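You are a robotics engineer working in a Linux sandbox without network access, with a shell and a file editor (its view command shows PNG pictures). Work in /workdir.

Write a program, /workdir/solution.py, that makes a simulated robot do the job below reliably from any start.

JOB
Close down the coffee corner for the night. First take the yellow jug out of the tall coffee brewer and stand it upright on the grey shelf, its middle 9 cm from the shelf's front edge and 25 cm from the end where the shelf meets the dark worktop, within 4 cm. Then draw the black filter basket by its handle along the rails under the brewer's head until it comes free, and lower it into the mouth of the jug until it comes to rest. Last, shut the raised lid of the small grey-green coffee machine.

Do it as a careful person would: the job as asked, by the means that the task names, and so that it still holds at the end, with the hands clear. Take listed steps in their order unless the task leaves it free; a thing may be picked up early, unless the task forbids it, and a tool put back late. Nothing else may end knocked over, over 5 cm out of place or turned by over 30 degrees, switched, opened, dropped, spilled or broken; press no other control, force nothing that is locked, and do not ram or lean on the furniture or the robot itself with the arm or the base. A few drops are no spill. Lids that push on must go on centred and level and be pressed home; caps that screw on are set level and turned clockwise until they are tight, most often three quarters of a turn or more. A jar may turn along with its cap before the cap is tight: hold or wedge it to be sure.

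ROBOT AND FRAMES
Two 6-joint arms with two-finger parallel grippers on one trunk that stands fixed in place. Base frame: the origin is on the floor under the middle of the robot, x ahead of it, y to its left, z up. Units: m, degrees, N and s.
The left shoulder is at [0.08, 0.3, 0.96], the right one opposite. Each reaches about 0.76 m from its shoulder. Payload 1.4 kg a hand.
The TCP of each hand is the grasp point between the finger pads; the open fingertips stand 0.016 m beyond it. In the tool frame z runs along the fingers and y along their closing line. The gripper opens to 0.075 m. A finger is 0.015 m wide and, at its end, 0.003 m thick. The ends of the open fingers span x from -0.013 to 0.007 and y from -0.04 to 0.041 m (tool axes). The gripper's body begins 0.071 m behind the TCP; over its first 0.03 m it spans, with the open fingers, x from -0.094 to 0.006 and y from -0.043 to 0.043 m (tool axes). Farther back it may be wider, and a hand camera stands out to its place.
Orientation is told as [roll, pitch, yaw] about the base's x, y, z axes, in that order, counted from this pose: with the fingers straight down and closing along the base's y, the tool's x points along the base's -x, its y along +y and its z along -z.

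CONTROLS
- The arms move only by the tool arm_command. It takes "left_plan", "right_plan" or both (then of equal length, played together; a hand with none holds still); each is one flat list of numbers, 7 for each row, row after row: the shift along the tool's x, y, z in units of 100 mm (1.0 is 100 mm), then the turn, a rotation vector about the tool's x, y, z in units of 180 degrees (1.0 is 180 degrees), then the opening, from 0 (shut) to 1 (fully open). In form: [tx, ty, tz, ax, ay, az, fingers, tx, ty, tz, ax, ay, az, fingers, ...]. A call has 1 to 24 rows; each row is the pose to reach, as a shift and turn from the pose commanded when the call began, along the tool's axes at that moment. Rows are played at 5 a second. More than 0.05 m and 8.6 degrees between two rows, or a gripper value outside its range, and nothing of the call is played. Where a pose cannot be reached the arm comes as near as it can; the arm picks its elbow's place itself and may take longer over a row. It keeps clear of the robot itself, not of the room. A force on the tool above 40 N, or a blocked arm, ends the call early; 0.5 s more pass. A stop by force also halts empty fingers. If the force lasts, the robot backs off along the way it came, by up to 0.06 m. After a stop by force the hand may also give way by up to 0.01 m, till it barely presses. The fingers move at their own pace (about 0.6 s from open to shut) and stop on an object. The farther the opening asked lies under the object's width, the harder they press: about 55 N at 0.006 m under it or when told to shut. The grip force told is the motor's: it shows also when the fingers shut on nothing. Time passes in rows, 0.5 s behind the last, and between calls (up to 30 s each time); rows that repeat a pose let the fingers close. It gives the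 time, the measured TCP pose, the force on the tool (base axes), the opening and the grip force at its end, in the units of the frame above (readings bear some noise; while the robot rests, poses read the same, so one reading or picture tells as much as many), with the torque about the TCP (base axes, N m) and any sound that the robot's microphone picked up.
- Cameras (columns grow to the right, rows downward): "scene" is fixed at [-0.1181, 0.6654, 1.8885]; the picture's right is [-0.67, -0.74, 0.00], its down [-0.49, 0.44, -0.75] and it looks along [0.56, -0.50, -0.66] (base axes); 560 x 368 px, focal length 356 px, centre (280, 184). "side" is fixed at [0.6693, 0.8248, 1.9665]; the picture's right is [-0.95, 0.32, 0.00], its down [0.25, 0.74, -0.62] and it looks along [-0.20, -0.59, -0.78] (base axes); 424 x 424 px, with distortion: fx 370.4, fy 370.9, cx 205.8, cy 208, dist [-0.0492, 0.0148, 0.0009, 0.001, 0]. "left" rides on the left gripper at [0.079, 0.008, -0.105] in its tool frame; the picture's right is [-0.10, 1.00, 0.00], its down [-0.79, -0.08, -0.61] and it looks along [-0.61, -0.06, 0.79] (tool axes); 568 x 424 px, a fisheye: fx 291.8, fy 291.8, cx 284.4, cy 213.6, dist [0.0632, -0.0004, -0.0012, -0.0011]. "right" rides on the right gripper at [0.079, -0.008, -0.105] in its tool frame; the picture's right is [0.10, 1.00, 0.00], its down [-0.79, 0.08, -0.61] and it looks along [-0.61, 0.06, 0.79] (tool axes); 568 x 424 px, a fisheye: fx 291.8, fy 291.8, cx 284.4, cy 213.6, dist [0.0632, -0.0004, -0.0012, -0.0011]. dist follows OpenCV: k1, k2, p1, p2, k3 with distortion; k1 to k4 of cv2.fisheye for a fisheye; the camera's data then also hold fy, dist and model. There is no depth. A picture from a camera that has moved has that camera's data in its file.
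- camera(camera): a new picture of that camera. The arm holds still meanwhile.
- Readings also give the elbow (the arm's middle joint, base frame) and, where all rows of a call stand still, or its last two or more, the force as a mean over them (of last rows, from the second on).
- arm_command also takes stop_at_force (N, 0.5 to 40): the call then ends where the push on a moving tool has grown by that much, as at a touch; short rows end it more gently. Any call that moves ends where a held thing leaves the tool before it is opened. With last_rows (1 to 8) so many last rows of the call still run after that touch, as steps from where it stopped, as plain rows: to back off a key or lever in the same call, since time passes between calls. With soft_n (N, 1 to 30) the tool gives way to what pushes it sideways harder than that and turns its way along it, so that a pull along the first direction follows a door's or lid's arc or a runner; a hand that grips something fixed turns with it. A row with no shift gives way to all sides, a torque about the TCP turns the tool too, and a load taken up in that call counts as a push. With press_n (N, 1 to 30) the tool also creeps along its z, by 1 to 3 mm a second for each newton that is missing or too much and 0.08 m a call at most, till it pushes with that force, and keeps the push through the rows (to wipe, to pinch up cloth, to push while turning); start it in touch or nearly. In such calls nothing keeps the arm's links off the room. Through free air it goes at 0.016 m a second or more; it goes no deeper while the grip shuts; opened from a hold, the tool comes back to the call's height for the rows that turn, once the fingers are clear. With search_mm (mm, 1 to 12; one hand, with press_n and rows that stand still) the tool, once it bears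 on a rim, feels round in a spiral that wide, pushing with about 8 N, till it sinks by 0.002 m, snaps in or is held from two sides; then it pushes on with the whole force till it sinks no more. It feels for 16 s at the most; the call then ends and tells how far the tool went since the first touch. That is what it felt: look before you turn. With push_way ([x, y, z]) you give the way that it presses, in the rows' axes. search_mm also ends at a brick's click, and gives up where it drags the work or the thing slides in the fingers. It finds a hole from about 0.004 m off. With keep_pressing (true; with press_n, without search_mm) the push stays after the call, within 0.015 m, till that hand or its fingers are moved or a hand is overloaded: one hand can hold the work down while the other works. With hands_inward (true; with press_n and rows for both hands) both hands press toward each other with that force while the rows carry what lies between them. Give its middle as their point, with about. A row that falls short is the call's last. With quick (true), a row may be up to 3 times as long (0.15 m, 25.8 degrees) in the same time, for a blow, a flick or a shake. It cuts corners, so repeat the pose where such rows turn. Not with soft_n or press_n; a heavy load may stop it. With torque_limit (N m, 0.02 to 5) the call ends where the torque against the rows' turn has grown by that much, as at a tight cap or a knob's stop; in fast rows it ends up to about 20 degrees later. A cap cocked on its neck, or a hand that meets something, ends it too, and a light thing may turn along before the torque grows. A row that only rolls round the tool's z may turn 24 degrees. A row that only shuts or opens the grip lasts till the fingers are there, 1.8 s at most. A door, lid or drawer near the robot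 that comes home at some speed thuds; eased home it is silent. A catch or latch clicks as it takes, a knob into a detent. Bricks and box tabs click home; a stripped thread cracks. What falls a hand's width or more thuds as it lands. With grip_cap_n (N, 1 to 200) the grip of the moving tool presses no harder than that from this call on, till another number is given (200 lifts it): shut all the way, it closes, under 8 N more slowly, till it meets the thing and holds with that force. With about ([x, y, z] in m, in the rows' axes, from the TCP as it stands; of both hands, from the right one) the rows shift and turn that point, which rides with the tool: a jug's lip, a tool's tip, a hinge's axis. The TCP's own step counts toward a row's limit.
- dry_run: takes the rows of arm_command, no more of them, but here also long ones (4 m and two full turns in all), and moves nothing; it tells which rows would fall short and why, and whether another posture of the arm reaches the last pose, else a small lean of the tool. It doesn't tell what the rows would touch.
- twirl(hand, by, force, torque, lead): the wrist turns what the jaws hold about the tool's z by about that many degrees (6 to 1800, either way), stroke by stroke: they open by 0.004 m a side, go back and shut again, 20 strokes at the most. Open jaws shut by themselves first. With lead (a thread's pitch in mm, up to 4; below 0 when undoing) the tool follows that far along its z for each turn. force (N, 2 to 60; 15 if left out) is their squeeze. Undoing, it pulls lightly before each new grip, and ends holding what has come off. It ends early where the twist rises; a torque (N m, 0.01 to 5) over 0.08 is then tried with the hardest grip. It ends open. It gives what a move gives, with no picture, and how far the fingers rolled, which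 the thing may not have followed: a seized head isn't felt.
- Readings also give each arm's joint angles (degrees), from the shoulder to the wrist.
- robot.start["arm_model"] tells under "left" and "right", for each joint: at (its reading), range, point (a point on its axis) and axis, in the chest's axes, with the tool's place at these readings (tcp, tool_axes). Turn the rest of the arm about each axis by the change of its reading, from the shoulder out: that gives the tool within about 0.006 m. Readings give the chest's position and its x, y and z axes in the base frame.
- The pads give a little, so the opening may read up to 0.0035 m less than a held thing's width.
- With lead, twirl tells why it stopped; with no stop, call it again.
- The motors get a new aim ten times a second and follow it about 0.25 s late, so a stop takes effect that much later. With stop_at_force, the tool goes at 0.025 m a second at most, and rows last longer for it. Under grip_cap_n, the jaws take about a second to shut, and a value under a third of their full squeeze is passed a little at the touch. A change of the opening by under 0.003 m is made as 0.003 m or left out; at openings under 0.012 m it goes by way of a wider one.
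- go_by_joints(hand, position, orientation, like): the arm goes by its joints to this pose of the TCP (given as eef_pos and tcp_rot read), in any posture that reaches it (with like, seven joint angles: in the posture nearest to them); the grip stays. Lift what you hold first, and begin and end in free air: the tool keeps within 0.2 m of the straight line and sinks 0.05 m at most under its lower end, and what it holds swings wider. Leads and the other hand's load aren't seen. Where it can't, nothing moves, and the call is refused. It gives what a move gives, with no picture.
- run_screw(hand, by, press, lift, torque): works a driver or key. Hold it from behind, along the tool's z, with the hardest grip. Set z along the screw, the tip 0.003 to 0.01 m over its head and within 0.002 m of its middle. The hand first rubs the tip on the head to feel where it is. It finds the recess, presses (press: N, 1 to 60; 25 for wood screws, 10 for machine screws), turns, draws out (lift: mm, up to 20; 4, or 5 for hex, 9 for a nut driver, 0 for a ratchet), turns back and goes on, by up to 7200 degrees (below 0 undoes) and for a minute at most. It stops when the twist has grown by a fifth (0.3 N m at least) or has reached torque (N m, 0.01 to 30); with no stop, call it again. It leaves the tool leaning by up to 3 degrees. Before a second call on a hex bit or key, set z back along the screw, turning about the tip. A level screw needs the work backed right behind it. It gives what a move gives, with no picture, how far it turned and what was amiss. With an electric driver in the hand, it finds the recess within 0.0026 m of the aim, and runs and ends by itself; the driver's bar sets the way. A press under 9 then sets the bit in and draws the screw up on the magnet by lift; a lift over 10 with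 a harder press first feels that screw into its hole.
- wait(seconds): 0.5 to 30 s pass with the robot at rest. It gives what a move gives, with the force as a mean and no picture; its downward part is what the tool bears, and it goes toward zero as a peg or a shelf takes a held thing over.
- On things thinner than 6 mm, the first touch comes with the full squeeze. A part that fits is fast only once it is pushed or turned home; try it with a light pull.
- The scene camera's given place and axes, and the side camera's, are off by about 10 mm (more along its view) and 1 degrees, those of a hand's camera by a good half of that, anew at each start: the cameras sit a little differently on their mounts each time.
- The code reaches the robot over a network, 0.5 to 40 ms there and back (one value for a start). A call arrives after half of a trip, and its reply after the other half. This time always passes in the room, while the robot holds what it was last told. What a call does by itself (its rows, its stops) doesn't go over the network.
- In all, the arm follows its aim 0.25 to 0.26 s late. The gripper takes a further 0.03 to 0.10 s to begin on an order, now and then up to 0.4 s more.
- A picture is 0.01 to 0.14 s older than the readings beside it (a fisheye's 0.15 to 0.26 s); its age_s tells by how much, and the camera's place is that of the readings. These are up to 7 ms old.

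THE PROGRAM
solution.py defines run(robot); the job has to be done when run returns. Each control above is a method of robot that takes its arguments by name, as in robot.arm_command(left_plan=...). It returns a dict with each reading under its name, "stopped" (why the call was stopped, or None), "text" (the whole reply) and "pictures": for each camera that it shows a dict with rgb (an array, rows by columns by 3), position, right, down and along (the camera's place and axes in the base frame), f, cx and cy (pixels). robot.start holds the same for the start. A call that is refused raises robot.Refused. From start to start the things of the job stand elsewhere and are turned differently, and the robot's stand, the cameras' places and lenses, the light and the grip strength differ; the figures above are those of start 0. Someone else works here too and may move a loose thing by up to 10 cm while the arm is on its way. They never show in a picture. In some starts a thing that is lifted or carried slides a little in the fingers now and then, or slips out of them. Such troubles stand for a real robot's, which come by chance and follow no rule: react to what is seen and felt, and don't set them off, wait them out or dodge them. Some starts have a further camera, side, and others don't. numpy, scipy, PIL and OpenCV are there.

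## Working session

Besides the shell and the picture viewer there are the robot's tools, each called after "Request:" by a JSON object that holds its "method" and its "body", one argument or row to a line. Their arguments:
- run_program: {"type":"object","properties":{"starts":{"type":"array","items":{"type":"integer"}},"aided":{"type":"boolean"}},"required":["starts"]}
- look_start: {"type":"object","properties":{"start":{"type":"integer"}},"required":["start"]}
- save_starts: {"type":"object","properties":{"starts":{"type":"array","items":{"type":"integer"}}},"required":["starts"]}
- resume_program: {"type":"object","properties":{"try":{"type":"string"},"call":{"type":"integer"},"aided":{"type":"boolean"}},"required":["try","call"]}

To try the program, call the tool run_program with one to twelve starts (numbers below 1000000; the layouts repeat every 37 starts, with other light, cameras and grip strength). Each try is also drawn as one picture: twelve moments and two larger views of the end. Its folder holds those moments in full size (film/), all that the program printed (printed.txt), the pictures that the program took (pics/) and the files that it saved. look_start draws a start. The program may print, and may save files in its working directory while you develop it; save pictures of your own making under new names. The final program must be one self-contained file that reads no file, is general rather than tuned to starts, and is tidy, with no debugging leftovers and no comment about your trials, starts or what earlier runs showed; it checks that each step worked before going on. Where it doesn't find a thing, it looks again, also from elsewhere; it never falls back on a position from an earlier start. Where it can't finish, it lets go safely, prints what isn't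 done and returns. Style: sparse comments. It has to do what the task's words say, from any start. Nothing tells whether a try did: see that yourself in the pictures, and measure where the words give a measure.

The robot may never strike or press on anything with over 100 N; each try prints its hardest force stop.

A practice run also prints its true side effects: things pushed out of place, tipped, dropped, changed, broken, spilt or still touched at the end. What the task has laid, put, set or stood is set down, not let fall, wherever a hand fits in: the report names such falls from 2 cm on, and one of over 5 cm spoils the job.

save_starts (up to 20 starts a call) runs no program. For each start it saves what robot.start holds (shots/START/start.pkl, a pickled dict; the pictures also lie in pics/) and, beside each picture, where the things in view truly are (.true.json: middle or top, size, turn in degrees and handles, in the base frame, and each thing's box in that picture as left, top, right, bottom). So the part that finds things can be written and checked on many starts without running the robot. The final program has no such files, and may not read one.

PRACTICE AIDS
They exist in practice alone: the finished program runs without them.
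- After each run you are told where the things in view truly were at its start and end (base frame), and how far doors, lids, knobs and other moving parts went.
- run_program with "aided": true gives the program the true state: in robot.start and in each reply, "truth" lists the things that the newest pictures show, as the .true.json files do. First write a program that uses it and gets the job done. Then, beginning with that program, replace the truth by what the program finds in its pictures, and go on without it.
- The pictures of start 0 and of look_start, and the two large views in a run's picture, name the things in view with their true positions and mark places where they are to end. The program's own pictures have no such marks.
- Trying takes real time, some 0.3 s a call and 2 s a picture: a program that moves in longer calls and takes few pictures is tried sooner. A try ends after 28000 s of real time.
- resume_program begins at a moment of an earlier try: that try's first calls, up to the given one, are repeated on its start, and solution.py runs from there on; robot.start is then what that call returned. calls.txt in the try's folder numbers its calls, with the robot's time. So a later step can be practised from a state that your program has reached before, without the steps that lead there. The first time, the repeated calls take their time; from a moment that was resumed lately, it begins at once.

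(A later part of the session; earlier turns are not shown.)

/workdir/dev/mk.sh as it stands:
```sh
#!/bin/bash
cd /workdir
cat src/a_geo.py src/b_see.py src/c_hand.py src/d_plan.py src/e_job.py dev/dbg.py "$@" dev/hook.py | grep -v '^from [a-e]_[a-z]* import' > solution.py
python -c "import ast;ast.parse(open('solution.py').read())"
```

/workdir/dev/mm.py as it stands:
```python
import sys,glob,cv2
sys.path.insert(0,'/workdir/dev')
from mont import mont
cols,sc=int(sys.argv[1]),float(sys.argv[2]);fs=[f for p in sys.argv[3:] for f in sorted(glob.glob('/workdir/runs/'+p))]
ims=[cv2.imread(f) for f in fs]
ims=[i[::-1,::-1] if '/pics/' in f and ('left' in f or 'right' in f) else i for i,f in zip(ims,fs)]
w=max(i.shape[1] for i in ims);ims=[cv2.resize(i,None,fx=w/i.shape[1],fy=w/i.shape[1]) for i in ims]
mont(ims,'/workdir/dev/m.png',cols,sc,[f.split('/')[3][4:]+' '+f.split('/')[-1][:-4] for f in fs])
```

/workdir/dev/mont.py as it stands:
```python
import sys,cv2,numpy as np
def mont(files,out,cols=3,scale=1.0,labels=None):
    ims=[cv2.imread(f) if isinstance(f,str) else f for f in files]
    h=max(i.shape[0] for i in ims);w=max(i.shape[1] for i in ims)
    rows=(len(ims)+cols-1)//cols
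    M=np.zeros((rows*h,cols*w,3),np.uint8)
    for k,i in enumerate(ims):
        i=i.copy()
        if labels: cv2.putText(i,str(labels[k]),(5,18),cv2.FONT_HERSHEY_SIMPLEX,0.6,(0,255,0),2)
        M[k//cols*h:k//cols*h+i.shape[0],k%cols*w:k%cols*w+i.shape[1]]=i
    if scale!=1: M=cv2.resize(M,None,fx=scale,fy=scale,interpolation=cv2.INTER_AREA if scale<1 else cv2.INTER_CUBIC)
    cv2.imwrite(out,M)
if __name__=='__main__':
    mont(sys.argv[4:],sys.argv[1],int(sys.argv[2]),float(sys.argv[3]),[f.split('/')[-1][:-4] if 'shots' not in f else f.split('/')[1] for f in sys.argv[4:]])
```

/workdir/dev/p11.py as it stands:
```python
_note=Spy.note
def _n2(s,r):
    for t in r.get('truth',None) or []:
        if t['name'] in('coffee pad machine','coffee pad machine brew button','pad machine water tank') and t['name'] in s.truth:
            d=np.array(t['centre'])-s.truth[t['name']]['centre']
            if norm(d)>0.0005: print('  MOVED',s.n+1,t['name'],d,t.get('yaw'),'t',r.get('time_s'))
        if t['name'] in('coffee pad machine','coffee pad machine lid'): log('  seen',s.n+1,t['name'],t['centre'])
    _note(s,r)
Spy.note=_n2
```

Request:
{"method": "run_program", "body": {
  "starts": [286,324,314,263,311,260,269,270,271,275,278,282],
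  "aided": false
}}

```text
start 286: the program ran to its end; ended at 282 s after 144 calls; force stops 0; side effects: none; picture: runs/047_start286/film.png
truly, at the start (base frame, m): yellow coffee jug middle [0.557, -0.206, 1.023], turned 1.0 degrees; coffee shelf top [0.55, 0.2, 0.9], turned -90.0 degrees; mesh filter basket middle [0.524, -0.235, 1.273], turned -90.0 degrees; coffee pad machine lid middle [0.637, -0.018, 1.251], turned to 60.0 degrees (shut 0.0, open 95.0); filter coffee brewer cord middle [0.525, -0.353, 0.922]; filter coffee brewer plug middle [0.51, -0.375, 1.0], turned -180.0 degrees; steel airpot middle [0.684, 0.166, 1.052], turned -152.0 degrees; kitchen roll middle [0.765, 0.3, 1.027], turned -90.0 degrees; coffee pad machine brew button middle [0.516, -0.018, 1.1], slid to -0.0 (shut 0.0, open 0.004); coffee pad machine middle [0.647, -0.018, 1.035], turned -90.0 degrees
truly, at the end (base frame, m): yellow coffee jug middle [0.521, 0.321, 0.995], turned -173.0 degrees; coffee shelf top [0.55, 0.2, 0.9], turned -90.0 degrees; mesh filter basket middle [0.517, 0.286, 1.069], turned -38.0 degrees; coffee pad machine lid middle [0.594, -0.018, 1.193], turned to -0.0 degrees (shut 0.0, open 95.0); filter coffee brewer plug middle [0.51, -0.375, 1.0], turned -180.0 degrees; filter coffee brewer brew button middle [0.464, -0.297, 1.392], slid to -0.0 (shut 0.0, open 0.004); filter coffee brewer cord middle [0.525, -0.353, 0.922]
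truly, parts that move: coffee pad machine lid turns from 0 (shut) to 95 (open) degrees: 60 at the start, -0 to 60 on the way, -0 at the end; coffee pad machine brew button slides from 0 (shut) to 4 (open) mm: -0 at the start, -0 to -0 on the way, -0 at the end; steel airpot lid turns from 0 (shut) to 105 (open) degrees: -0 at the start, -0 to -0 on the way, -0 at the end; filter coffee brewer tank lid turns from 0 (shut) to 100 (open) degrees: -0 at the start, -0 to -0 on the way, -0 at the end; filter coffee brewer brew button slides from 0 (shut) to 4 (open) mm: -0 at the start, -0 to -0 on the way, -0 at the end; steel airpot pump button slides from 0 (shut) to 32 (open) mm: -0 at the start, -0 to -0 on the way, -0 at the end

start 324: the program ran to its end; ended at 294 s after 146 calls; force stops 0; side effects: none; picture: runs/047_start324/film.png
truly, at the start (base frame, m): yellow coffee jug middle [0.566, -0.206, 1.023], turned -3.0 degrees; coffee shelf top [0.55, 0.2, 0.9], turned -90.0 degrees; mesh filter basket middle [0.524, -0.235, 1.273], turned -90.0 degrees; coffee pad machine lid middle [0.637, -0.018, 1.251], turned to 60.0 degrees (shut 0.0, open 95.0); filter coffee brewer plug middle [0.51, -0.375, 1.0], turned -180.0 degrees; steel airpot middle [0.684, 0.166, 1.052], turned -152.0 degrees; kitchen roll middle [0.765, 0.3, 1.027], turned -90.0 degrees; coffee pad machine middle [0.647, -0.018, 1.035], turned -90.0 degrees
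truly, at the end (base frame, m): yellow coffee jug middle [0.51, 0.31, 0.995], turned -167.0 degrees; coffee shelf top [0.55, 0.2, 0.9], turned -90.0 degrees; mesh filter basket middle [0.505, 0.279, 1.069], turned -40.0 degrees; coffee pad machine lid middle [0.604, -0.014, 1.193], turned to -0.0 degrees (shut 0.0, open 95.0); filter coffee brewer plug middle [0.51, -0.375, 1.0], turned -180.0 degrees; filter coffee brewer brew button middle [0.464, -0.297, 1.392], slid to -0.0 (shut 0.0, open 0.004); filter coffee brewer cord middle [0.525, -0.353, 0.922]
truly, parts that move: coffee pad machine lid turns from 0 (shut) to 95 (open) degrees: 60 at the start, -0 to 60 on the way, -0 at the end; steel airpot lid turns from 0 (shut) to 105 (open) degrees: -0 at the start, -0 to -0 on the way, -0 at the end; coffee pad machine brew button slides from 0 (shut) to 4 (open) mm: -0 at the start, -0 to -0 on the way, -0 at the end; filter coffee brewer brew button slides from 0 (shut) to 4 (open) mm: -0 at the start, -0 to -0 on the way, -0 at the end; filter coffee brewer tank lid turns from 0 (shut) to 100 (open) degrees: -0 at the start, -0 to -0 on the way, -0 at the end; steel airpot pump button slides from 0 (shut) to 32 (open) mm: -0 at the start, -0 to -0 on the way, -0 at the end

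start 314: the program ran to its end; ended at 205 s after 110 calls; force stops 0; side effects: none; picture: runs/047_start314/film.png
truly, at the start (base frame, m): yellow coffee jug middle [0.599, -0.176, 1.023], turned 59.0 degrees; coffee shelf top [0.55, 0.25, 0.9], turned -90.0 degrees; mesh filter basket middle [0.524, -0.185, 1.273], turned -90.0 degrees; coffee pad machine lid middle [0.637, 0.032, 1.251], turned to 60.0 degrees (shut 0.0, open 95.0); filter coffee brewer plug middle [0.51, -0.325, 1.0], turned -180.0 degrees; steel airpot middle [0.684, 0.216, 1.052], turned -152.0 degrees; coffee pad machine brew button middle [0.516, 0.032, 1.1], slid to -0.0 (shut 0.0, open 0.004); coffee pad machine middle [0.647, 0.032, 1.035], turned -90.0 degrees; kitchen roll middle [0.765, 0.35, 1.027], turned -90.0 degrees
truly, at the end (base frame, m): yellow coffee jug middle [0.529, 0.387, 0.995], turned 69.0 degrees; coffee shelf top [0.55, 0.25, 0.9], turned -90.0 degrees; mesh filter basket middle [0.49, 0.327, 1.059], turned -39.0 degrees; coffee pad machine lid middle [0.594, 0.032, 1.193], turned to -0.0 degrees (shut 0.0, open 95.0); filter coffee brewer plug middle [0.51, -0.325, 1.0], turned -180.0 degrees; filter coffee brewer brew button middle [0.464, -0.247, 1.392], slid to -0.0 (shut 0.0, open 0.004); filter coffee brewer cord middle [0.525, -0.303, 0.922]
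truly, parts that move: coffee pad machine lid turns from 0 (shut) to 95 (open) degrees: 60 at the start, -0 to 60 on the way, -0 at the end; coffee pad machine brew button slides from 0 (shut) to 4 (open) mm: -0 at the start, -0 to -0 on the way, -0 at the end; steel airpot lid turns from 0 (shut) to 105 (open) degrees: -0 at the start, -0 to -0 on the way, -0 at the end; filter coffee brewer brew button slides from 0 (shut) to 4 (open) mm: -0 at the start, -0 to -0 on the way, -0 at the end; filter coffee brewer tank lid turns from 0 (shut) to 100 (open) degrees: -0 at the start, -0 to -0 on the way, -0 at the end; steel airpot pump button slides from 0 (shut) to 32 (open) mm: -0 at the start, -0 to -0 on the way, -0 at the end; coffee drawers top drawer slides from 0 (shut) to 390 (open) mm: 0 at the start, 0 to 0 on the way, 0 at the end

start 263: the program ran to its end; ended at 235 s after 115 calls; force stops 0; side effects: none; picture: runs/047_start263/film.png
truly, at the start (base frame, m): yellow coffee jug middle [0.556, -0.266, 1.023], turned 0.0 degrees; coffee shelf top [0.55, 0.2, 0.9], turned -90.0 degrees; mesh filter basket middle [0.524, -0.235, 1.273], turned -90.0 degrees; coffee pad machine lid middle [0.637, -0.018, 1.251], turned to 60.0 degrees (shut 0.0, open 95.0); filter coffee brewer cord middle [0.525, -0.353, 0.922]; filter coffee brewer plug middle [0.51, -0.375, 1.0], turned -180.0 degrees; steel airpot middle [0.684, 0.166, 1.052], turned -152.0 degrees; kitchen roll middle [0.765, 0.3, 1.027], turned -90.0 degrees; coffee pad machine middle [0.647, -0.018, 1.035], turned -90.0 degrees
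truly, at the end (base frame, m): yellow coffee jug middle [0.522, 0.332, 0.995], turned 71.0 degrees; coffee shelf top [0.55, 0.2, 0.9], turned -90.0 degrees; mesh filter basket middle [0.476, 0.276, 1.069], turned -49.0 degrees; coffee pad machine lid middle [0.594, -0.018, 1.193], turned to -0.0 degrees (shut 0.0, open 95.0); filter coffee brewer plug middle [0.51, -0.375, 1.0], turned -180.0 degrees; filter coffee brewer brew button middle [0.464, -0.297, 1.392], slid to -0.0 (shut 0.0, open 0.004); filter coffee brewer cord middle [0.525, -0.353, 0.922]
truly, parts that move: coffee pad machine lid turns from 0 (shut) to 95 (open) degrees: 60 at the start, -0 to 60 on the way, -0 at the end; steel airpot lid turns from 0 (shut) to 105 (open) degrees: -0 at the start, -0 to -0 on the way, -0 at the end; coffee pad machine brew button slides from 0 (shut) to 4 (open) mm: -0 at the start, -0 to -0 on the way, -0 at the end; filter coffee brewer tank lid turns from 0 (shut) to 100 (open) degrees: -0 at the start, -0 to -0 on the way, -0 at the end; filter coffee brewer brew button slides from 0 (shut) to 4 (open) mm: -0 at the start, -0 to -0 on the way, -0 at the end; steel airpot pump button slides from 0 (shut) to 32 (open) mm: -0 at the start, -0 to -0 on the way, -0 at the end

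start 311: the program ran to its end; ended at 219 s after 109 calls; force stops 0; side effects: none; picture: runs/047_start311/film.png
truly, at the start (base frame, m): yellow coffee jug middle [0.586, -0.227, 1.023], turned -67.0 degrees; coffee shelf top [0.55, 0.2, 0.9], turned -90.0 degrees; mesh filter basket middle [0.524, -0.235, 1.273], turned -90.0 degrees; coffee pad machine lid middle [0.637, -0.018, 1.251], turned to 60.0 degrees (shut 0.0, open 95.0); filter coffee brewer cord middle [0.525, -0.353, 0.922]; filter coffee brewer plug middle [0.51, -0.375, 1.0], turned -180.0 degrees; steel airpot middle [0.684, 0.166, 1.052], turned -152.0 degrees; kitchen roll middle [0.765, 0.3, 1.027], turned -90.0 degrees; coffee pad machine middle [0.647, -0.018, 1.035], turned -90.0 degrees
truly, at the end (base frame, m): yellow coffee jug middle [0.53, 0.301, 0.995], turned -91.0 degrees; coffee shelf top [0.55, 0.2, 0.9], turned -90.0 degrees; mesh filter basket middle [0.499, 0.29, 1.069], turned -40.0 degrees; coffee pad machine lid middle [0.594, -0.018, 1.193], turned to -0.0 degrees (shut 0.0, open 95.0); filter coffee brewer plug middle [0.51, -0.375, 1.0], turned -180.0 degrees; filter coffee brewer brew button middle [0.464, -0.297, 1.392], slid to -0.0 (shut 0.0, open 0.004); filter coffee brewer cord middle [0.525, -0.353, 0.922]
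truly, parts that move: coffee pad machine lid turns from 0 (shut) to 95 (open) degrees: 60 at the start, -0 to 60 on the way, -0 at the end; steel airpot lid turns from 0 (shut) to 105 (open) degrees: -0 at the start, -0 to -0 on the way, -0 at the end; coffee pad machine brew button slides from 0 (shut) to 4 (open) mm: -0 at the start, -0 to -0 on the way, -0 at the end; filter coffee brewer brew button slides from 0 (shut) to 4 (open) mm: -0 at the start, -0 to -0 on the way, -0 at the end; filter coffee brewer tank lid turns from 0 (shut) to 100 (open) degrees: -0 at the start, -0 to -0 on the way, -0 at the end; steel airpot pump button slides from 0 (shut) to 32 (open) mm: -0 at the start, -0 to -0 on the way, -0 at the end

start 260: the program ran to its end; ended at 227 s after 110 calls; force stops 0; side effects: none; picture: runs/047_start260/film.png
truly, at the start (base frame, m): yellow coffee jug middle [0.56, -0.227, 1.023], turned 25.0 degrees; coffee shelf top [0.55, 0.2, 0.9], turned -90.0 degrees; mesh filter basket middle [0.524, -0.235, 1.273], turned -90.0 degrees; coffee pad machine lid middle [0.637, -0.018, 1.251], turned to 60.0 degrees (shut 0.0, open 95.0); filter coffee brewer cord middle [0.525, -0.353, 0.922]; filter coffee brewer plug middle [0.51, -0.375, 1.0], turned -180.0 degrees; steel airpot middle [0.684, 0.166, 1.052], turned -152.0 degrees; kitchen roll middle [0.765, 0.3, 1.027], turned -90.0 degrees; coffee pad machine brew button middle [0.516, -0.018, 1.1], slid to -0.0 (shut 0.0, open 0.004); coffee pad machine middle [0.647, -0.018, 1.035], turned -90.0 degrees
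truly, at the end (base frame, m): yellow coffee jug middle [0.52, 0.324, 0.995], turned 99.0 degrees; coffee shelf top [0.55, 0.2, 0.9], turned -90.0 degrees; mesh filter basket middle [0.492, 0.267, 1.059], turned -45.0 degrees; coffee pad machine lid middle [0.594, -0.018, 1.193], turned to -0.0 degrees (shut 0.0, open 95.0); filter coffee brewer plug middle [0.51, -0.375, 1.0], turned -180.0 degrees; filter coffee brewer brew button middle [0.464, -0.297, 1.392], slid to -0.0 (shut 0.0, open 0.004); filter coffee brewer cord middle [0.525, -0.353, 0.922]
truly, parts that move: coffee pad machine lid turns from 0 (shut) to 95 (open) degrees: 60 at the start, -0 to 60 on the way, -0 at the end; coffee pad machine brew button slides from 0 (shut) to 4 (open) mm: -0 at the start, -0 to -0 on the way, -0 at the end; filter coffee brewer brew button slides from 0 (shut) to 4 (open) mm: -0 at the start, -0 to -0 on the way, -0 at the end; filter coffee brewer tank lid turns from 0 (shut) to 100 (open) degrees: -0 at the start, -0 to -0 on the way, -0 at the end; steel airpot lid turns from 0 (shut) to 105 (open) degrees: -0 at the start, -0 to -0 on the way, -0 at the end; steel airpot pump button slides from 0 (shut) to 32 (open) mm: -0 at the start, -0 to -0 on the way, -0 at the end; coffee drawers top drawer slides from 0 (shut) to 390 (open) mm: 0 at the start, 0 to 0 on the way, 0 at the end
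Trying again, as the right arm came to a halt (stopped in row 6 (right hand): the arm was blocked; the commanded pose is now the measured one).

start 269: the program ran to its end; ended at 221 s after 112 calls; force stops 0; side effects: none; picture: runs/047_start269/film.png
truly, at the start (base frame, m): yellow coffee jug middle [0.593, -0.208, 1.023], turned -89.0 degrees; coffee shelf top [0.55, 0.2, 0.9], turned -90.0 degrees; mesh filter basket middle [0.524, -0.235, 1.273], turned -90.0 degrees; coffee pad machine lid middle [0.637, -0.018, 1.251], turned to 60.0 degrees (shut 0.0, open 95.0); filter coffee brewer cord middle [0.525, -0.353, 0.922]; filter coffee brewer plug middle [0.51, -0.375, 1.0], turned -180.0 degrees; steel airpot middle [0.684, 0.166, 1.052], turned -152.0 degrees; kitchen roll middle [0.765, 0.3, 1.027], turned -90.0 degrees; coffee pad machine brew button middle [0.516, -0.018, 1.1], slid to -0.0 (shut 0.0, open 0.004); coffee pad machine middle [0.647, -0.018, 1.035], turned -90.0 degrees
truly, at the end (base frame, m): yellow coffee jug middle [0.518, 0.307, 0.995], turned -130.0 degrees; mesh filter basket middle [0.503, 0.291, 1.07], turned -40.0 degrees; coffee pad machine lid middle [0.594, -0.018, 1.193], turned to -0.0 degrees (shut 0.0, open 95.0); filter coffee brewer plug middle [0.51, -0.375, 1.0], turned -180.0 degrees; filter coffee brewer brew button middle [0.464, -0.297, 1.392], slid to -0.0 (shut 0.0, open 0.004); filter coffee brewer cord middle [0.525, -0.353, 0.922]
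truly, parts that move: coffee pad machine lid turns from 0 (shut) to 95 (open) degrees: 60 at the start, -0 to 60 on the way, -0 at the end; coffee pad machine brew button slides from 0 (shut) to 4 (open) mm: -0 at the start, -0 to -0 on the way, -0 at the end; filter coffee brewer brew button slides from 0 (shut) to 4 (open) mm: -0 at the start, -0 to -0 on the way, -0 at the end; filter coffee brewer tank lid turns from 0 (shut) to 100 (open) degrees: -0 at the start, -0 to -0 on the way, -0 at the end; steel airpot lid turns from 0 (shut) to 105 (open) degrees: -0 at the start, -0 to -0 on the way, -0 at the end; steel airpot pump button slides from 0 (shut) to 32 (open) mm: -0 at the start, -0 to -0 on the way, -0 at the end
Trying again, as the jug does not seem to be where it was.

start 270: the program ran to its end; ended at 170 s after 86 calls; force stops 0; side effects: none; picture: runs/047_start270/film.png
truly, at the start (base frame, m): yellow coffee jug middle [0.536, -0.22, 1.023], turned -111.0 degrees; coffee shelf top [0.55, 0.2, 0.9], turned -90.0 degrees; mesh filter basket middle [0.524, -0.235, 1.273], turned -90.0 degrees; coffee pad machine lid middle [0.637, -0.018, 1.251], turned to 60.0 degrees (shut 0.0, open 95.0); filter coffee brewer cord middle [0.525, -0.353, 0.922]; filter coffee brewer plug middle [0.51, -0.375, 1.0], turned -180.0 degrees; steel airpot middle [0.684, 0.166, 1.052], turned -152.0 degrees; kitchen roll middle [0.765, 0.3, 1.027], turned -90.0 degrees; coffee pad machine brew button middle [0.516, -0.018, 1.1], slid to -0.0 (shut 0.0, open 0.004); coffee pad machine middle [0.647, -0.018, 1.035], turned -90.0 degrees
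truly, at the end (base frame, m): yellow coffee jug middle [0.527, 0.302, 0.995], turned -90.0 degrees; coffee shelf top [0.55, 0.2, 0.9], turned -90.0 degrees; mesh filter basket middle [0.496, 0.292, 1.069], turned -40.0 degrees; coffee pad machine lid middle [0.594, -0.018, 1.193], turned to -0.0 degrees (shut 0.0, open 95.0); filter coffee brewer plug middle [0.51, -0.375, 1.0], turned -180.0 degrees; filter coffee brewer brew button middle [0.464, -0.297, 1.392], slid to -0.0 (shut 0.0, open 0.004); filter coffee brewer cord middle [0.525, -0.353, 0.922]
truly, parts that move: coffee pad machine lid turns from 0 (shut) to 95 (open) degrees: 60 at the start, -0 to 60 on the way, -0 at the end; coffee pad machine brew button slides from 0 (shut) to 4 (open) mm: -0 at the start, -0 to -0 on the way, -0 at the end; filter coffee brewer brew button slides from 0 (shut) to 4 (open) mm: -0 at the start, -0 to -0 on the way, -0 at the end; filter coffee brewer tank lid turns from 0 (shut) to 100 (open) degrees: -0 at the start, -0 to -0 on the way, -0 at the end; steel airpot lid turns from 0 (shut) to 105 (open) degrees: -0 at the start, -0 to -0 on the way, -0 at the end; steel airpot pump button slides from 0 (shut) to 32 (open) mm: -0 at the start, -0 to -0 on the way, -0 at the end

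start 271: the program ran to its end; ended at 169 s after 84 calls; force stops 0; side effects: none; picture: runs/047_start271/film.png
truly, at the start (base frame, m): yellow coffee jug middle [0.541, -0.321, 1.023], turned -165.0 degrees; coffee shelf top [0.55, 0.1, 0.9], turned -90.0 degrees; mesh filter basket middle [0.524, -0.335, 1.273], turned -90.0 degrees; coffee pad machine lid middle [0.637, -0.118, 1.251], turned to 60.0 degrees (shut 0.0, open 95.0); filter coffee brewer cord middle [0.525, -0.453, 0.922]; filter coffee brewer plug middle [0.51, -0.475, 1.0], turned -180.0 degrees; coffee pad machine brew button middle [0.516, -0.118, 1.1], slid to -0.0 (shut 0.0, open 0.004); coffee pad machine middle [0.647, -0.118, 1.035], turned -90.0 degrees; kitchen roll middle [0.765, 0.2, 1.027], turned -90.0 degrees; coffee drawers top drawer middle [0.461, 0.679, 0.766], slid to 0.0 (shut 0.0, open 0.39); steel airpot middle [0.684, 0.066, 1.052], turned -152.0 degrees
truly, at the end (base frame, m): yellow coffee jug middle [0.522, 0.203, 0.995], turned -114.0 degrees; coffee shelf top [0.55, 0.1, 0.9], turned -90.0 degrees; mesh filter basket middle [0.491, 0.202, 1.069], turned -60.0 degrees; coffee pad machine lid middle [0.594, -0.118, 1.193], turned to -0.0 degrees (shut 0.0, open 95.0); filter coffee brewer plug middle [0.51, -0.475, 1.0], turned -180.0 degrees; filter coffee brewer brew button middle [0.464, -0.397, 1.392], slid to -0.0 (shut 0.0, open 0.004); filter coffee brewer cord middle [0.525, -0.453, 0.922]; coffee pad machine brew button middle [0.516, -0.118, 1.1], slid to -0.0 (shut 0.0, open 0.004)
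truly, parts that move: coffee pad machine lid turns from 0 (shut) to 95 (open) degrees: 60 at the start, -0 to 60 on the way, -0 at the end; coffee pad machine brew button slides from 0 (shut) to 4 (open) mm: -0 at the start, -0 to -0 on the way, -0 at the end; coffee drawers top drawer slides from 0 (shut) to 390 (open) mm: 0 at the start, 0 to 0 on the way, 0 at the end; filter coffee brewer tank lid turns from 0 (shut) to 100 (open) degrees: -0 at the start, -0 to -0 on the way, -0 at the end; filter coffee brewer brew button slides from 0 (shut) to 4 (open) mm: -0 at the start, -0 to -0 on the way, -0 at the end; steel airpot lid turns from 0 (shut) to 105 (open) degrees: -0 at the start, -0 to -0 on the way, -0 at the end; steel airpot pump button slides from 0 (shut) to 32 (open) mm: -0 at the start, -0 to -0 on the way, -0 at the end

start 275: the program ran to its end; ended at 173 s after 86 calls; force stops 0; side effects: none; picture: runs/047_start275/film.png
truly, at the start (base frame, m): yellow coffee jug middle [0.556, -0.286, 1.023], turned 176.0 degrees; coffee shelf top [0.55, 0.15, 0.9], turned -90.0 degrees; mesh filter basket middle [0.524, -0.285, 1.273], turned -90.0 degrees; coffee pad machine lid middle [0.637, -0.068, 1.251], turned to 60.0 degrees (shut 0.0, open 95.0); filter coffee brewer cord middle [0.525, -0.403, 0.922]; filter coffee brewer plug middle [0.51, -0.425, 1.0], turned -180.0 degrees; coffee pad machine brew button middle [0.516, -0.068, 1.1], slid to -0.0 (shut 0.0, open 0.004); steel airpot middle [0.684, 0.116, 1.052], turned -152.0 degrees; kitchen roll middle [0.765, 0.25, 1.027], turned -90.0 degrees; coffee pad machine middle [0.647, -0.068, 1.035], turned -90.0 degrees
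truly, at the end (base frame, m): yellow coffee jug middle [0.527, 0.25, 0.995], turned -111.0 degrees; coffee shelf top [0.55, 0.15, 0.9], turned -90.0 degrees; mesh filter basket middle [0.499, 0.244, 1.069], turned -49.0 degrees; coffee pad machine lid middle [0.594, -0.068, 1.193], turned to -0.0 degrees (shut 0.0, open 95.0); filter coffee brewer plug middle [0.51, -0.425, 1.0], turned -180.0 degrees; filter coffee brewer brew button middle [0.464, -0.347, 1.392], slid to -0.0 (shut 0.0, open 0.004); filter coffee brewer cord middle [0.525, -0.403, 0.922]; coffee pad machine brew button middle [0.516, -0.068, 1.1], slid to -0.0 (shut 0.0, open 0.004)
truly, parts that move: coffee pad machine lid turns from 0 (shut) to 95 (open) degrees: 60 at the start, -0 to 60 on the way, -0 at the end; coffee pad machine brew button slides from 0 (shut) to 4 (open) mm: -0 at the start, -0 to -0 on the way, -0 at the end; filter coffee brewer brew button slides from 0 (shut) to 4 (open) mm: -0 at the start, -0 to -0 on the way, -0 at the end; filter coffee brewer tank lid turns from 0 (shut) to 100 (open) degrees: -0 at the start, -0 to -0 on the way, -0 at the end; steel airpot lid turns from 0 (shut) to 105 (open) degrees: -0 at the start, -0 to -0 on the way, -0 at the end; steel airpot pump button slides from 0 (shut) to 32 (open) mm: -0 at the start, -0 to -0 on the way, -0 at the end

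start 278: the program ran to its end; ended at 176 s after 87 calls; force stops 0; side effects: none; picture: runs/047_start278/film.png
truly, at the start (base frame, m): yellow coffee jug middle [0.561, -0.297, 1.023], turned -180.0 degrees; coffee shelf top [0.55, 0.1, 0.9], turned -90.0 degrees; mesh filter basket middle [0.524, -0.335, 1.273], turned -90.0 degrees; coffee pad machine lid middle [0.637, -0.118, 1.251], turned to 60.0 degrees (shut 0.0, open 95.0); filter coffee brewer cord middle [0.525, -0.453, 0.922]; filter coffee brewer plug middle [0.51, -0.475, 1.0], turned -180.0 degrees; coffee pad machine middle [0.647, -0.118, 1.035], turned -90.0 degrees; coffee drawers top drawer middle [0.461, 0.679, 0.766], slid to 0.0 (shut 0.0, open 0.39); kitchen roll middle [0.765, 0.2, 1.027], turned -90.0 degrees; steel airpot middle [0.684, 0.066, 1.052], turned -152.0 degrees
truly, at the end (base frame, m): yellow coffee jug middle [0.515, 0.216, 0.995], turned -162.0 degrees; coffee shelf top [0.55, 0.1, 0.9], turned -90.0 degrees; mesh filter basket middle [0.503, 0.199, 1.06], turned -54.0 degrees; coffee pad machine lid middle [0.594, -0.118, 1.193], turned to -0.0 degrees (shut 0.0, open 95.0); filter coffee brewer plug middle [0.51, -0.475, 1.0], turned -180.0 degrees; filter coffee brewer brew button middle [0.464, -0.397, 1.392], slid to -0.0 (shut 0.0, open 0.004); filter coffee brewer cord middle [0.525, -0.453, 0.922]; coffee pad machine brew button middle [0.516, -0.118, 1.1], slid to -0.0 (shut 0.0, open 0.004)
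truly, parts that move: coffee pad machine lid turns from 0 (shut) to 95 (open) degrees: 60 at the start, -0 to 60 on the way, -0 at the end; coffee drawers top drawer slides from 0 (shut) to 390 (open) mm: 0 at the start, 0 to 0 on the way, 0 at the end; coffee pad machine brew button slides from 0 (shut) to 4 (open) mm: -0 at the start, -0 to -0 on the way, -0 at the end; filter coffee brewer brew button slides from 0 (shut) to 4 (open) mm: -0 at the start, -0 to -0 on the way, -0 at the end; filter coffee brewer tank lid turns from 0 (shut) to 100 (open) degrees: -0 at the start, -0 to -0 on the way, -0 at the end; steel airpot lid turns from 0 (shut) to 105 (open) degrees: -0 at the start, -0 to -0 on the way, -0 at the end; steel airpot pump button slides from 0 (shut) to 32 (open) mm: -0 at the start, -0 to -0 on the way, -0 at the end

start 282: the program ran to its end; ended at 171 s after 83 calls; force stops 0; side effects: none; picture: runs/047_start282/film.png
truly, at the start (base frame, m): yellow coffee jug middle [0.546, -0.229, 1.023], turned -162.0 degrees; coffee shelf top [0.55, 0.2, 0.9], turned -90.0 degrees; mesh filter basket middle [0.524, -0.235, 1.273], turned -90.0 degrees; coffee pad machine lid middle [0.637, -0.018, 1.251], turned to 60.0 degrees (shut 0.0, open 95.0); filter coffee brewer plug middle [0.51, -0.375, 1.0], turned -180.0 degrees; steel airpot middle [0.684, 0.166, 1.052], turned -152.0 degrees; kitchen roll middle [0.765, 0.3, 1.027], turned -90.0 degrees; coffee pad machine brew button middle [0.516, -0.018, 1.1], slid to -0.0 (shut 0.0, open 0.004); coffee pad machine middle [0.647, -0.018, 1.035], turned -90.0 degrees
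truly, at the end (base frame, m): yellow coffee jug middle [0.516, 0.306, 0.995], turned -139.0 degrees; coffee shelf top [0.55, 0.2, 0.9], turned -90.0 degrees; mesh filter basket middle [0.504, 0.286, 1.068], turned -39.0 degrees; coffee pad machine lid middle [0.594, -0.018, 1.193], turned to -0.0 degrees (shut 0.0, open 95.0); filter coffee brewer plug middle [0.51, -0.375, 1.0], turned -180.0 degrees; filter coffee brewer brew button middle [0.464, -0.297, 1.392], slid to -0.0 (shut 0.0, open 0.004); filter coffee brewer cord middle [0.525, -0.353, 0.922]
truly, parts that move: coffee pad machine lid turns from 0 (shut) to 95 (open) degrees: 60 at the start, -0 to 60 on the way, -0 at the end; coffee pad machine brew button slides from 0 (shut) to 4 (open) mm: -0 at the start, -0 to -0 on the way, -0 at the end; filter coffee brewer brew button slides from 0 (shut) to 4 (open) mm: -0 at the start, -0 to -0 on the way, -0 at the end; filter coffee brewer tank lid turns from 0 (shut) to 100 (open) degrees: -0 at the start, -0 to -0 on the way, -0 at the end; steel airpot lid turns from 0 (shut) to 105 (open) degrees: -0 at the start, -0 to -0 on the way, -0 at the end; steel airpot pump button slides from 0 (shut) to 32 (open) mm: -0 at the start, -0 to -0 on the way, -0 at the end
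```

```bash
cd /workdir; dev/mk.sh dev/p11.py; head -3 runs/047_start260/calls.txt; grep -n -i "block\|stop\|go_by" runs/047_start260/calls.txt
```

```text
1 4.5 s arm_command
2 7.3 s arm_command
3 7.3 s camera
37:37 71.0 s go_by_joints
```

Request:
{"method": "run_program", "body": {
  "starts": [324,260],
  "aided": true
}}

```text
start 324: the program ran to its end; ended at 293 s after 130 calls; force stops 0; side effects: none; picture: runs/048_start324/film.png
truly, at the start (base frame, m): yellow coffee jug middle [0.566, -0.206, 1.023], turned -3.0 degrees; coffee shelf top [0.55, 0.2, 0.9], turned -90.0 degrees; mesh filter basket middle [0.524, -0.235, 1.273], turned -90.0 degrees; coffee pad machine lid middle [0.637, -0.018, 1.251], turned to 60.0 degrees (shut 0.0, open 95.0); filter coffee brewer plug middle [0.51, -0.375, 1.0], turned -180.0 degrees; steel airpot middle [0.684, 0.166, 1.052], turned -152.0 degrees; kitchen roll middle [0.765, 0.3, 1.027], turned -90.0 degrees; coffee pad machine middle [0.647, -0.018, 1.035], turned -90.0 degrees
truly, at the end (base frame, m): yellow coffee jug middle [0.524, 0.329, 0.995], turned 98.0 degrees; coffee shelf top [0.55, 0.2, 0.9], turned -90.0 degrees; mesh filter basket middle [0.496, 0.269, 1.06], turned -45.0 degrees; coffee pad machine lid middle [0.594, -0.018, 1.193], turned to -0.0 degrees (shut 0.0, open 95.0); filter coffee brewer plug middle [0.51, -0.375, 1.0], turned -180.0 degrees; filter coffee brewer brew button middle [0.464, -0.297, 1.392], slid to -0.0 (shut 0.0, open 0.004); filter coffee brewer cord middle [0.525, -0.353, 0.922]
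truly, parts that move: coffee pad machine lid turns from 0 (shut) to 95 (open) degrees: 60 at the start, -0 to 60 on the way, -0 at the end; steel airpot lid turns from 0 (shut) to 105 (open) degrees: -0 at the start, -0 to -0 on the way, -0 at the end; coffee pad machine brew button slides from 0 (shut) to 4 (open) mm: -0 at the start, -0 to -0 on the way, -0 at the end; filter coffee brewer brew button slides from 0 (shut) to 4 (open) mm: -0 at the start, -0 to -0 on the way, -0 at the end; filter coffee brewer tank lid turns from 0 (shut) to 100 (open) degrees: -0 at the start, -0 to -0 on the way, -0 at the end; steel airpot pump button slides from 0 (shut) to 32 (open) mm: -0 at the start, -0 to -0 on the way, -0 at the end
SURVEY [ 0.099 -0.774] -2 truth [ 0.1   -0.775  0.028] yaw -3.0 tilt 0
PLAN right rim az,dip [-41.5  20. ] roll 0.0 G [-0.033 -0.052  0.184] -> yaw 55
Trying again, as the jug does not seem to be where it was.
SURVEY [ 0.093 -0.804] -3 truth [ 0.093 -0.805  0.028] yaw -3.0 tilt 0
PLAN right rim az,dip [-33.  20.] roll 0.0 G [0.038 0.049 0.184] -> yaw 87
SURVEY [ 0.052 -0.798] 90 truth [ 0.053 -0.798  0.028] yaw 90.0 tilt 0
PLAN left loop az,dip [-30.   0.] roll 0.0 G [ 0.106 -0.005  0.125] -> yaw 97
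SURVEY [ 0.089 -0.266] 96 truth [ 0.089 -0.265  0.   ] yaw 96.0 tilt 0
PLAN right handle az,dip [0. 0.] roll 0.0 G [-0.119  0.    -0.002] -> yaw 50
SURVEY [ 0.088 -0.268] 99 truth [ 0.088 -0.267  0.   ] yaw 98.0 tilt 0
F 28 True [ 1. -0.  3.] [15. -6.]

start 260: the program ran to its end; ended at 238 s after 111 calls; force stops 0; side effects: none; picture: runs/048_start260/film.png
truly, at the start (base frame, m): yellow coffee jug middle [0.56, -0.227, 1.023], turned 25.0 degrees; coffee shelf top [0.55, 0.2, 0.9], turned -90.0 degrees; mesh filter basket middle [0.524, -0.235, 1.273], turned -90.0 degrees; coffee pad machine lid middle [0.637, -0.018, 1.251], turned to 60.0 degrees (shut 0.0, open 95.0); filter coffee brewer cord middle [0.525, -0.353, 0.922]; filter coffee brewer plug middle [0.51, -0.375, 1.0], turned -180.0 degrees; steel airpot middle [0.684, 0.166, 1.052], turned -152.0 degrees; kitchen roll middle [0.765, 0.3, 1.027], turned -90.0 degrees; coffee pad machine brew button middle [0.516, -0.018, 1.1], slid to -0.0 (shut 0.0, open 0.004); coffee pad machine middle [0.647, -0.018, 1.035], turned -90.0 degrees
truly, at the end (base frame, m): yellow coffee jug middle [0.52, 0.324, 0.995], turned 94.0 degrees; coffee shelf top [0.55, 0.2, 0.9], turned -90.0 degrees; mesh filter basket middle [0.487, 0.268, 1.059], turned -50.0 degrees; coffee pad machine lid middle [0.594, -0.018, 1.193], turned to -0.0 degrees (shut 0.0, open 95.0); filter coffee brewer plug middle [0.51, -0.375, 1.0], turned -180.0 degrees; filter coffee brewer brew button middle [0.464, -0.297, 1.392], slid to -0.0 (shut 0.0, open 0.004); filter coffee brewer cord middle [0.525, -0.353, 0.922]
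truly, parts that move: coffee pad machine lid turns from 0 (shut) to 95 (open) degrees: 60 at the start, -0 to 60 on the way, -0 at the end; coffee pad machine brew button slides from 0 (shut) to 4 (open) mm: -0 at the start, -0 to -0 on the way, -0 at the end; steel airpot lid turns from 0 (shut) to 105 (open) degrees: -0 at the start, -0 to -0 on the way, -0 at the end; filter coffee brewer brew button slides from 0 (shut) to 4 (open) mm: -0 at the start, -0 to -0 on the way, -0 at the end; filter coffee brewer tank lid turns from 0 (shut) to 100 (open) degrees: -0 at the start, -0 to -0 on the way, -0 at the end; steel airpot pump button slides from 0 (shut) to 32 (open) mm: -0 at the start, -0 to -0 on the way, -0 at the end; coffee drawers top drawer slides from 0 (shut) to 390 (open) mm: 0 at the start, 0 to 0 on the way, 0 at the end
SURVEY [ 0.096 -0.807] 26 truth [ 0.096 -0.808  0.028] yaw 25.0 tilt 0
PLAN right rim az,dip [-44.5  20. ] roll 0.0 G [-0.055 -0.029  0.184] -> yaw 92
  STOP 36 stopped in row 5 (right hand): the arm was blocked; the commanded pose is now the measured one
Trying again, as the right arm came to a halt (stopped in row 5 (right hand): the arm was blocked; the commanded pose is now the measured one).
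SURVEY [ 0.057 -0.8  ] 94 truth [ 0.057 -0.8    0.028] yaw 94.0 tilt 0
PLAN left loop az,dip [-15.5   0. ] roll 0.0 G [ 0.107 -0.006  0.125] -> yaw 94
SURVEY [ 0.084 -0.272] 96 truth [ 0.083 -0.271  0.   ] yaw 93.0 tilt 0
PLAN right handle az,dip [0. 0.] roll 0.0 G [-0.119  0.    -0.002] -> yaw 40
SURVEY [ 0.082 -0.273] 96 truth [ 0.082 -0.272  0.   ] yaw 94.0 tilt 0
F 28 True [1. 0. 2.] [15. -6.]
```

```bash
cd /workdir; cp dev/final_047.py solution.py; grep -v "seen\|fit jug" runs/048_start260/log.txt | sed -n '/^2[0-9] /,/^41 /p' | cut -c1-200 | head -40; python dev/mm.py 3 0.45 '048_start260/v0[23][0-9]_jug.jpg'; ls runs/047_start324/pics/*.png | xargs -n1 basename | tr '\n' ' '
```

```text
20 err [-0.4  0.9 -1.6] 0.4 right p [ 0.037 -0.835  0.228] az,dip [-45.7  20. ] lag [-0.4  0.9 -1.6] F [2.0, 3.2, 2.0] open 0.0361 0.0
21 err [-1.5 -0.1  5.8] 0.8 right p [ 0.056 -0.856  0.218] az,dip [-45.5  19.6] lag [-1.5 -0.1  5.8] F [-0.4, -0.1, 0.6] open 0.0361 0.2
22 trim right p [ 0.057 -0.856  0.212] az,dip [-45.4  19.9] lag [-1.5  0.3  5.6] F [-0.2, 0.2, 2.0] open 0.0361 0.1
23 grip 0.000 right p [ 0.057 -0.856  0.211] az,dip [-45.3  20. ] lag [-1.5  0.5  4.9] F [-0.3, 0.7, 3.1] open 0.0076 57.5
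25 err [ 0.1 -0.7 -4.6] 1.1 right p [ 0.057 -0.855  0.213] az,dip [-44.9  19.9] lag [  0.3   1.1 -20.8] F [2.2, 0.7, -3.2] open 0.0076 56.5
27 err [ 0.3  0.3 -1.6] 1.0 right p [ 0.007 -0.847  0.216] az,dip [-43.1  20.3] lag [  0.1   2.3 -16.1] F [3.7, 1.3, 0.2] open 0.0067 57.2
29 err [-6.   0.8 -4.6] 1.4 right p [ 0.047 -0.861  0.215] az,dip [ 8.5 24.2] lag [ -6.5  -1.9 -21.5] F [-3.9, 0.9, -5.9] open 0.0067 56.6
31 err [-5.   0.4 -4.1] 1.3 right p [ 0.09  -0.857  0.215] az,dip [25.9 23.6] lag [ -3.8  -3.4 -20.3] F [-4.0, 1.1, -6.2] open 0.0067 56.3
-- set_down t 65.9
33 err [-6.   1.   1.8] 0.9 right p [ 0.091 -0.857  0.213] az,dip [27.1 23.5] lag [ -4.9  -2.9 -14.2] F [0.2, 1.2, -0.6] open 0.0067 56.6
34 err [-4.6  0.6  0.8] 0.5 right p [ 0.092 -0.857  0.212] az,dip [27.4 23.2] lag [-4.6  0.6  0.8] F [-2.3, 0.3, 0.9] open 0.0067 57.0
-- let_go t 69.7
35 grip 0.036 right p [ 0.092 -0.856  0.213] az,dip [27.5 23.3] lag [-5.   1.2  1. ] F [-0.2, 0.2, 0.1] open 0.0356 0.2
  STOP 36 stopped in row 5 (right hand): the arm was blocked; the commanded pose is now the measured one
37 renewed None right p [ 0.066 -0.857  0.222] az,dip [29.3 24.7] lag [ 0.   0.2 -0.1] F [1.7, -1.1, 1.0] open 0.0356 0.1
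  !! let_go the right arm came to a halt (stopped in row 5 (right hand): the arm was blocked; the commanded pose is now the measured one)
  !! move_jug the right arm came to a halt (stopped in row 5 (right hand): the arm was blocked; the commanded pose is now the measured one)
  !! move_jug the right arm came to a halt (stopped in row 5 (right hand): the arm was blocked; the commanded pose is now the measured one)
Trying again, as the right arm came to a halt (stopped in row 5 (right hand): the arm was blocked; the commanded pose is now the measured one).
38 err [ 4.9  0.3 -1.9] 0.4 right p [-0.063 -0.873  0.266] az,dip [20.2 42. ] lag [ 4.9  0.3 -1.9] F [1.1, -1.1, -0.9] open 0.0745 0.2
39 align right 0.66 shift [-11.1   3.2  -1.4] turn [ 2.3  0.8 -1.9]
40 err [ 2.   0.2 -2.1] 0.5 right p [-0.066 -0.736  0.238] az,dip [-19.7  35.4] lag [ 2.   0.2 -2.1] F [-0.3, 0.5, 0.1] open 0.0745 0.1
41 align right 0.62 shift [-11.2   5.1  -2.6] turn [ 1.4 -0.7 -1.4]
000_left.png 000_right.png 000_scene.png 000_side.png 004_left.png 009_right.png 013_right.png 015_right.png 019_left.png 022_left.png 026_right.png 029_right.png 041_right.png 043_right.png 046_right.png 048_right.png 051_right.png 058_right.png 061_right.png 064_right.png 072_right.png 074_right.png 077_right.png 079_right.png 087_right.png 089_right.png 092_right.png 100_right.png 104_right.png 108_right.png 110_right.png 120_left.png 122_left.png 126_right.png 133_right.png 140_right.png 144_left.png 146_right.png 150_right.png 160_left.png 162_left.png 166_right.png 175_right.png 
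```

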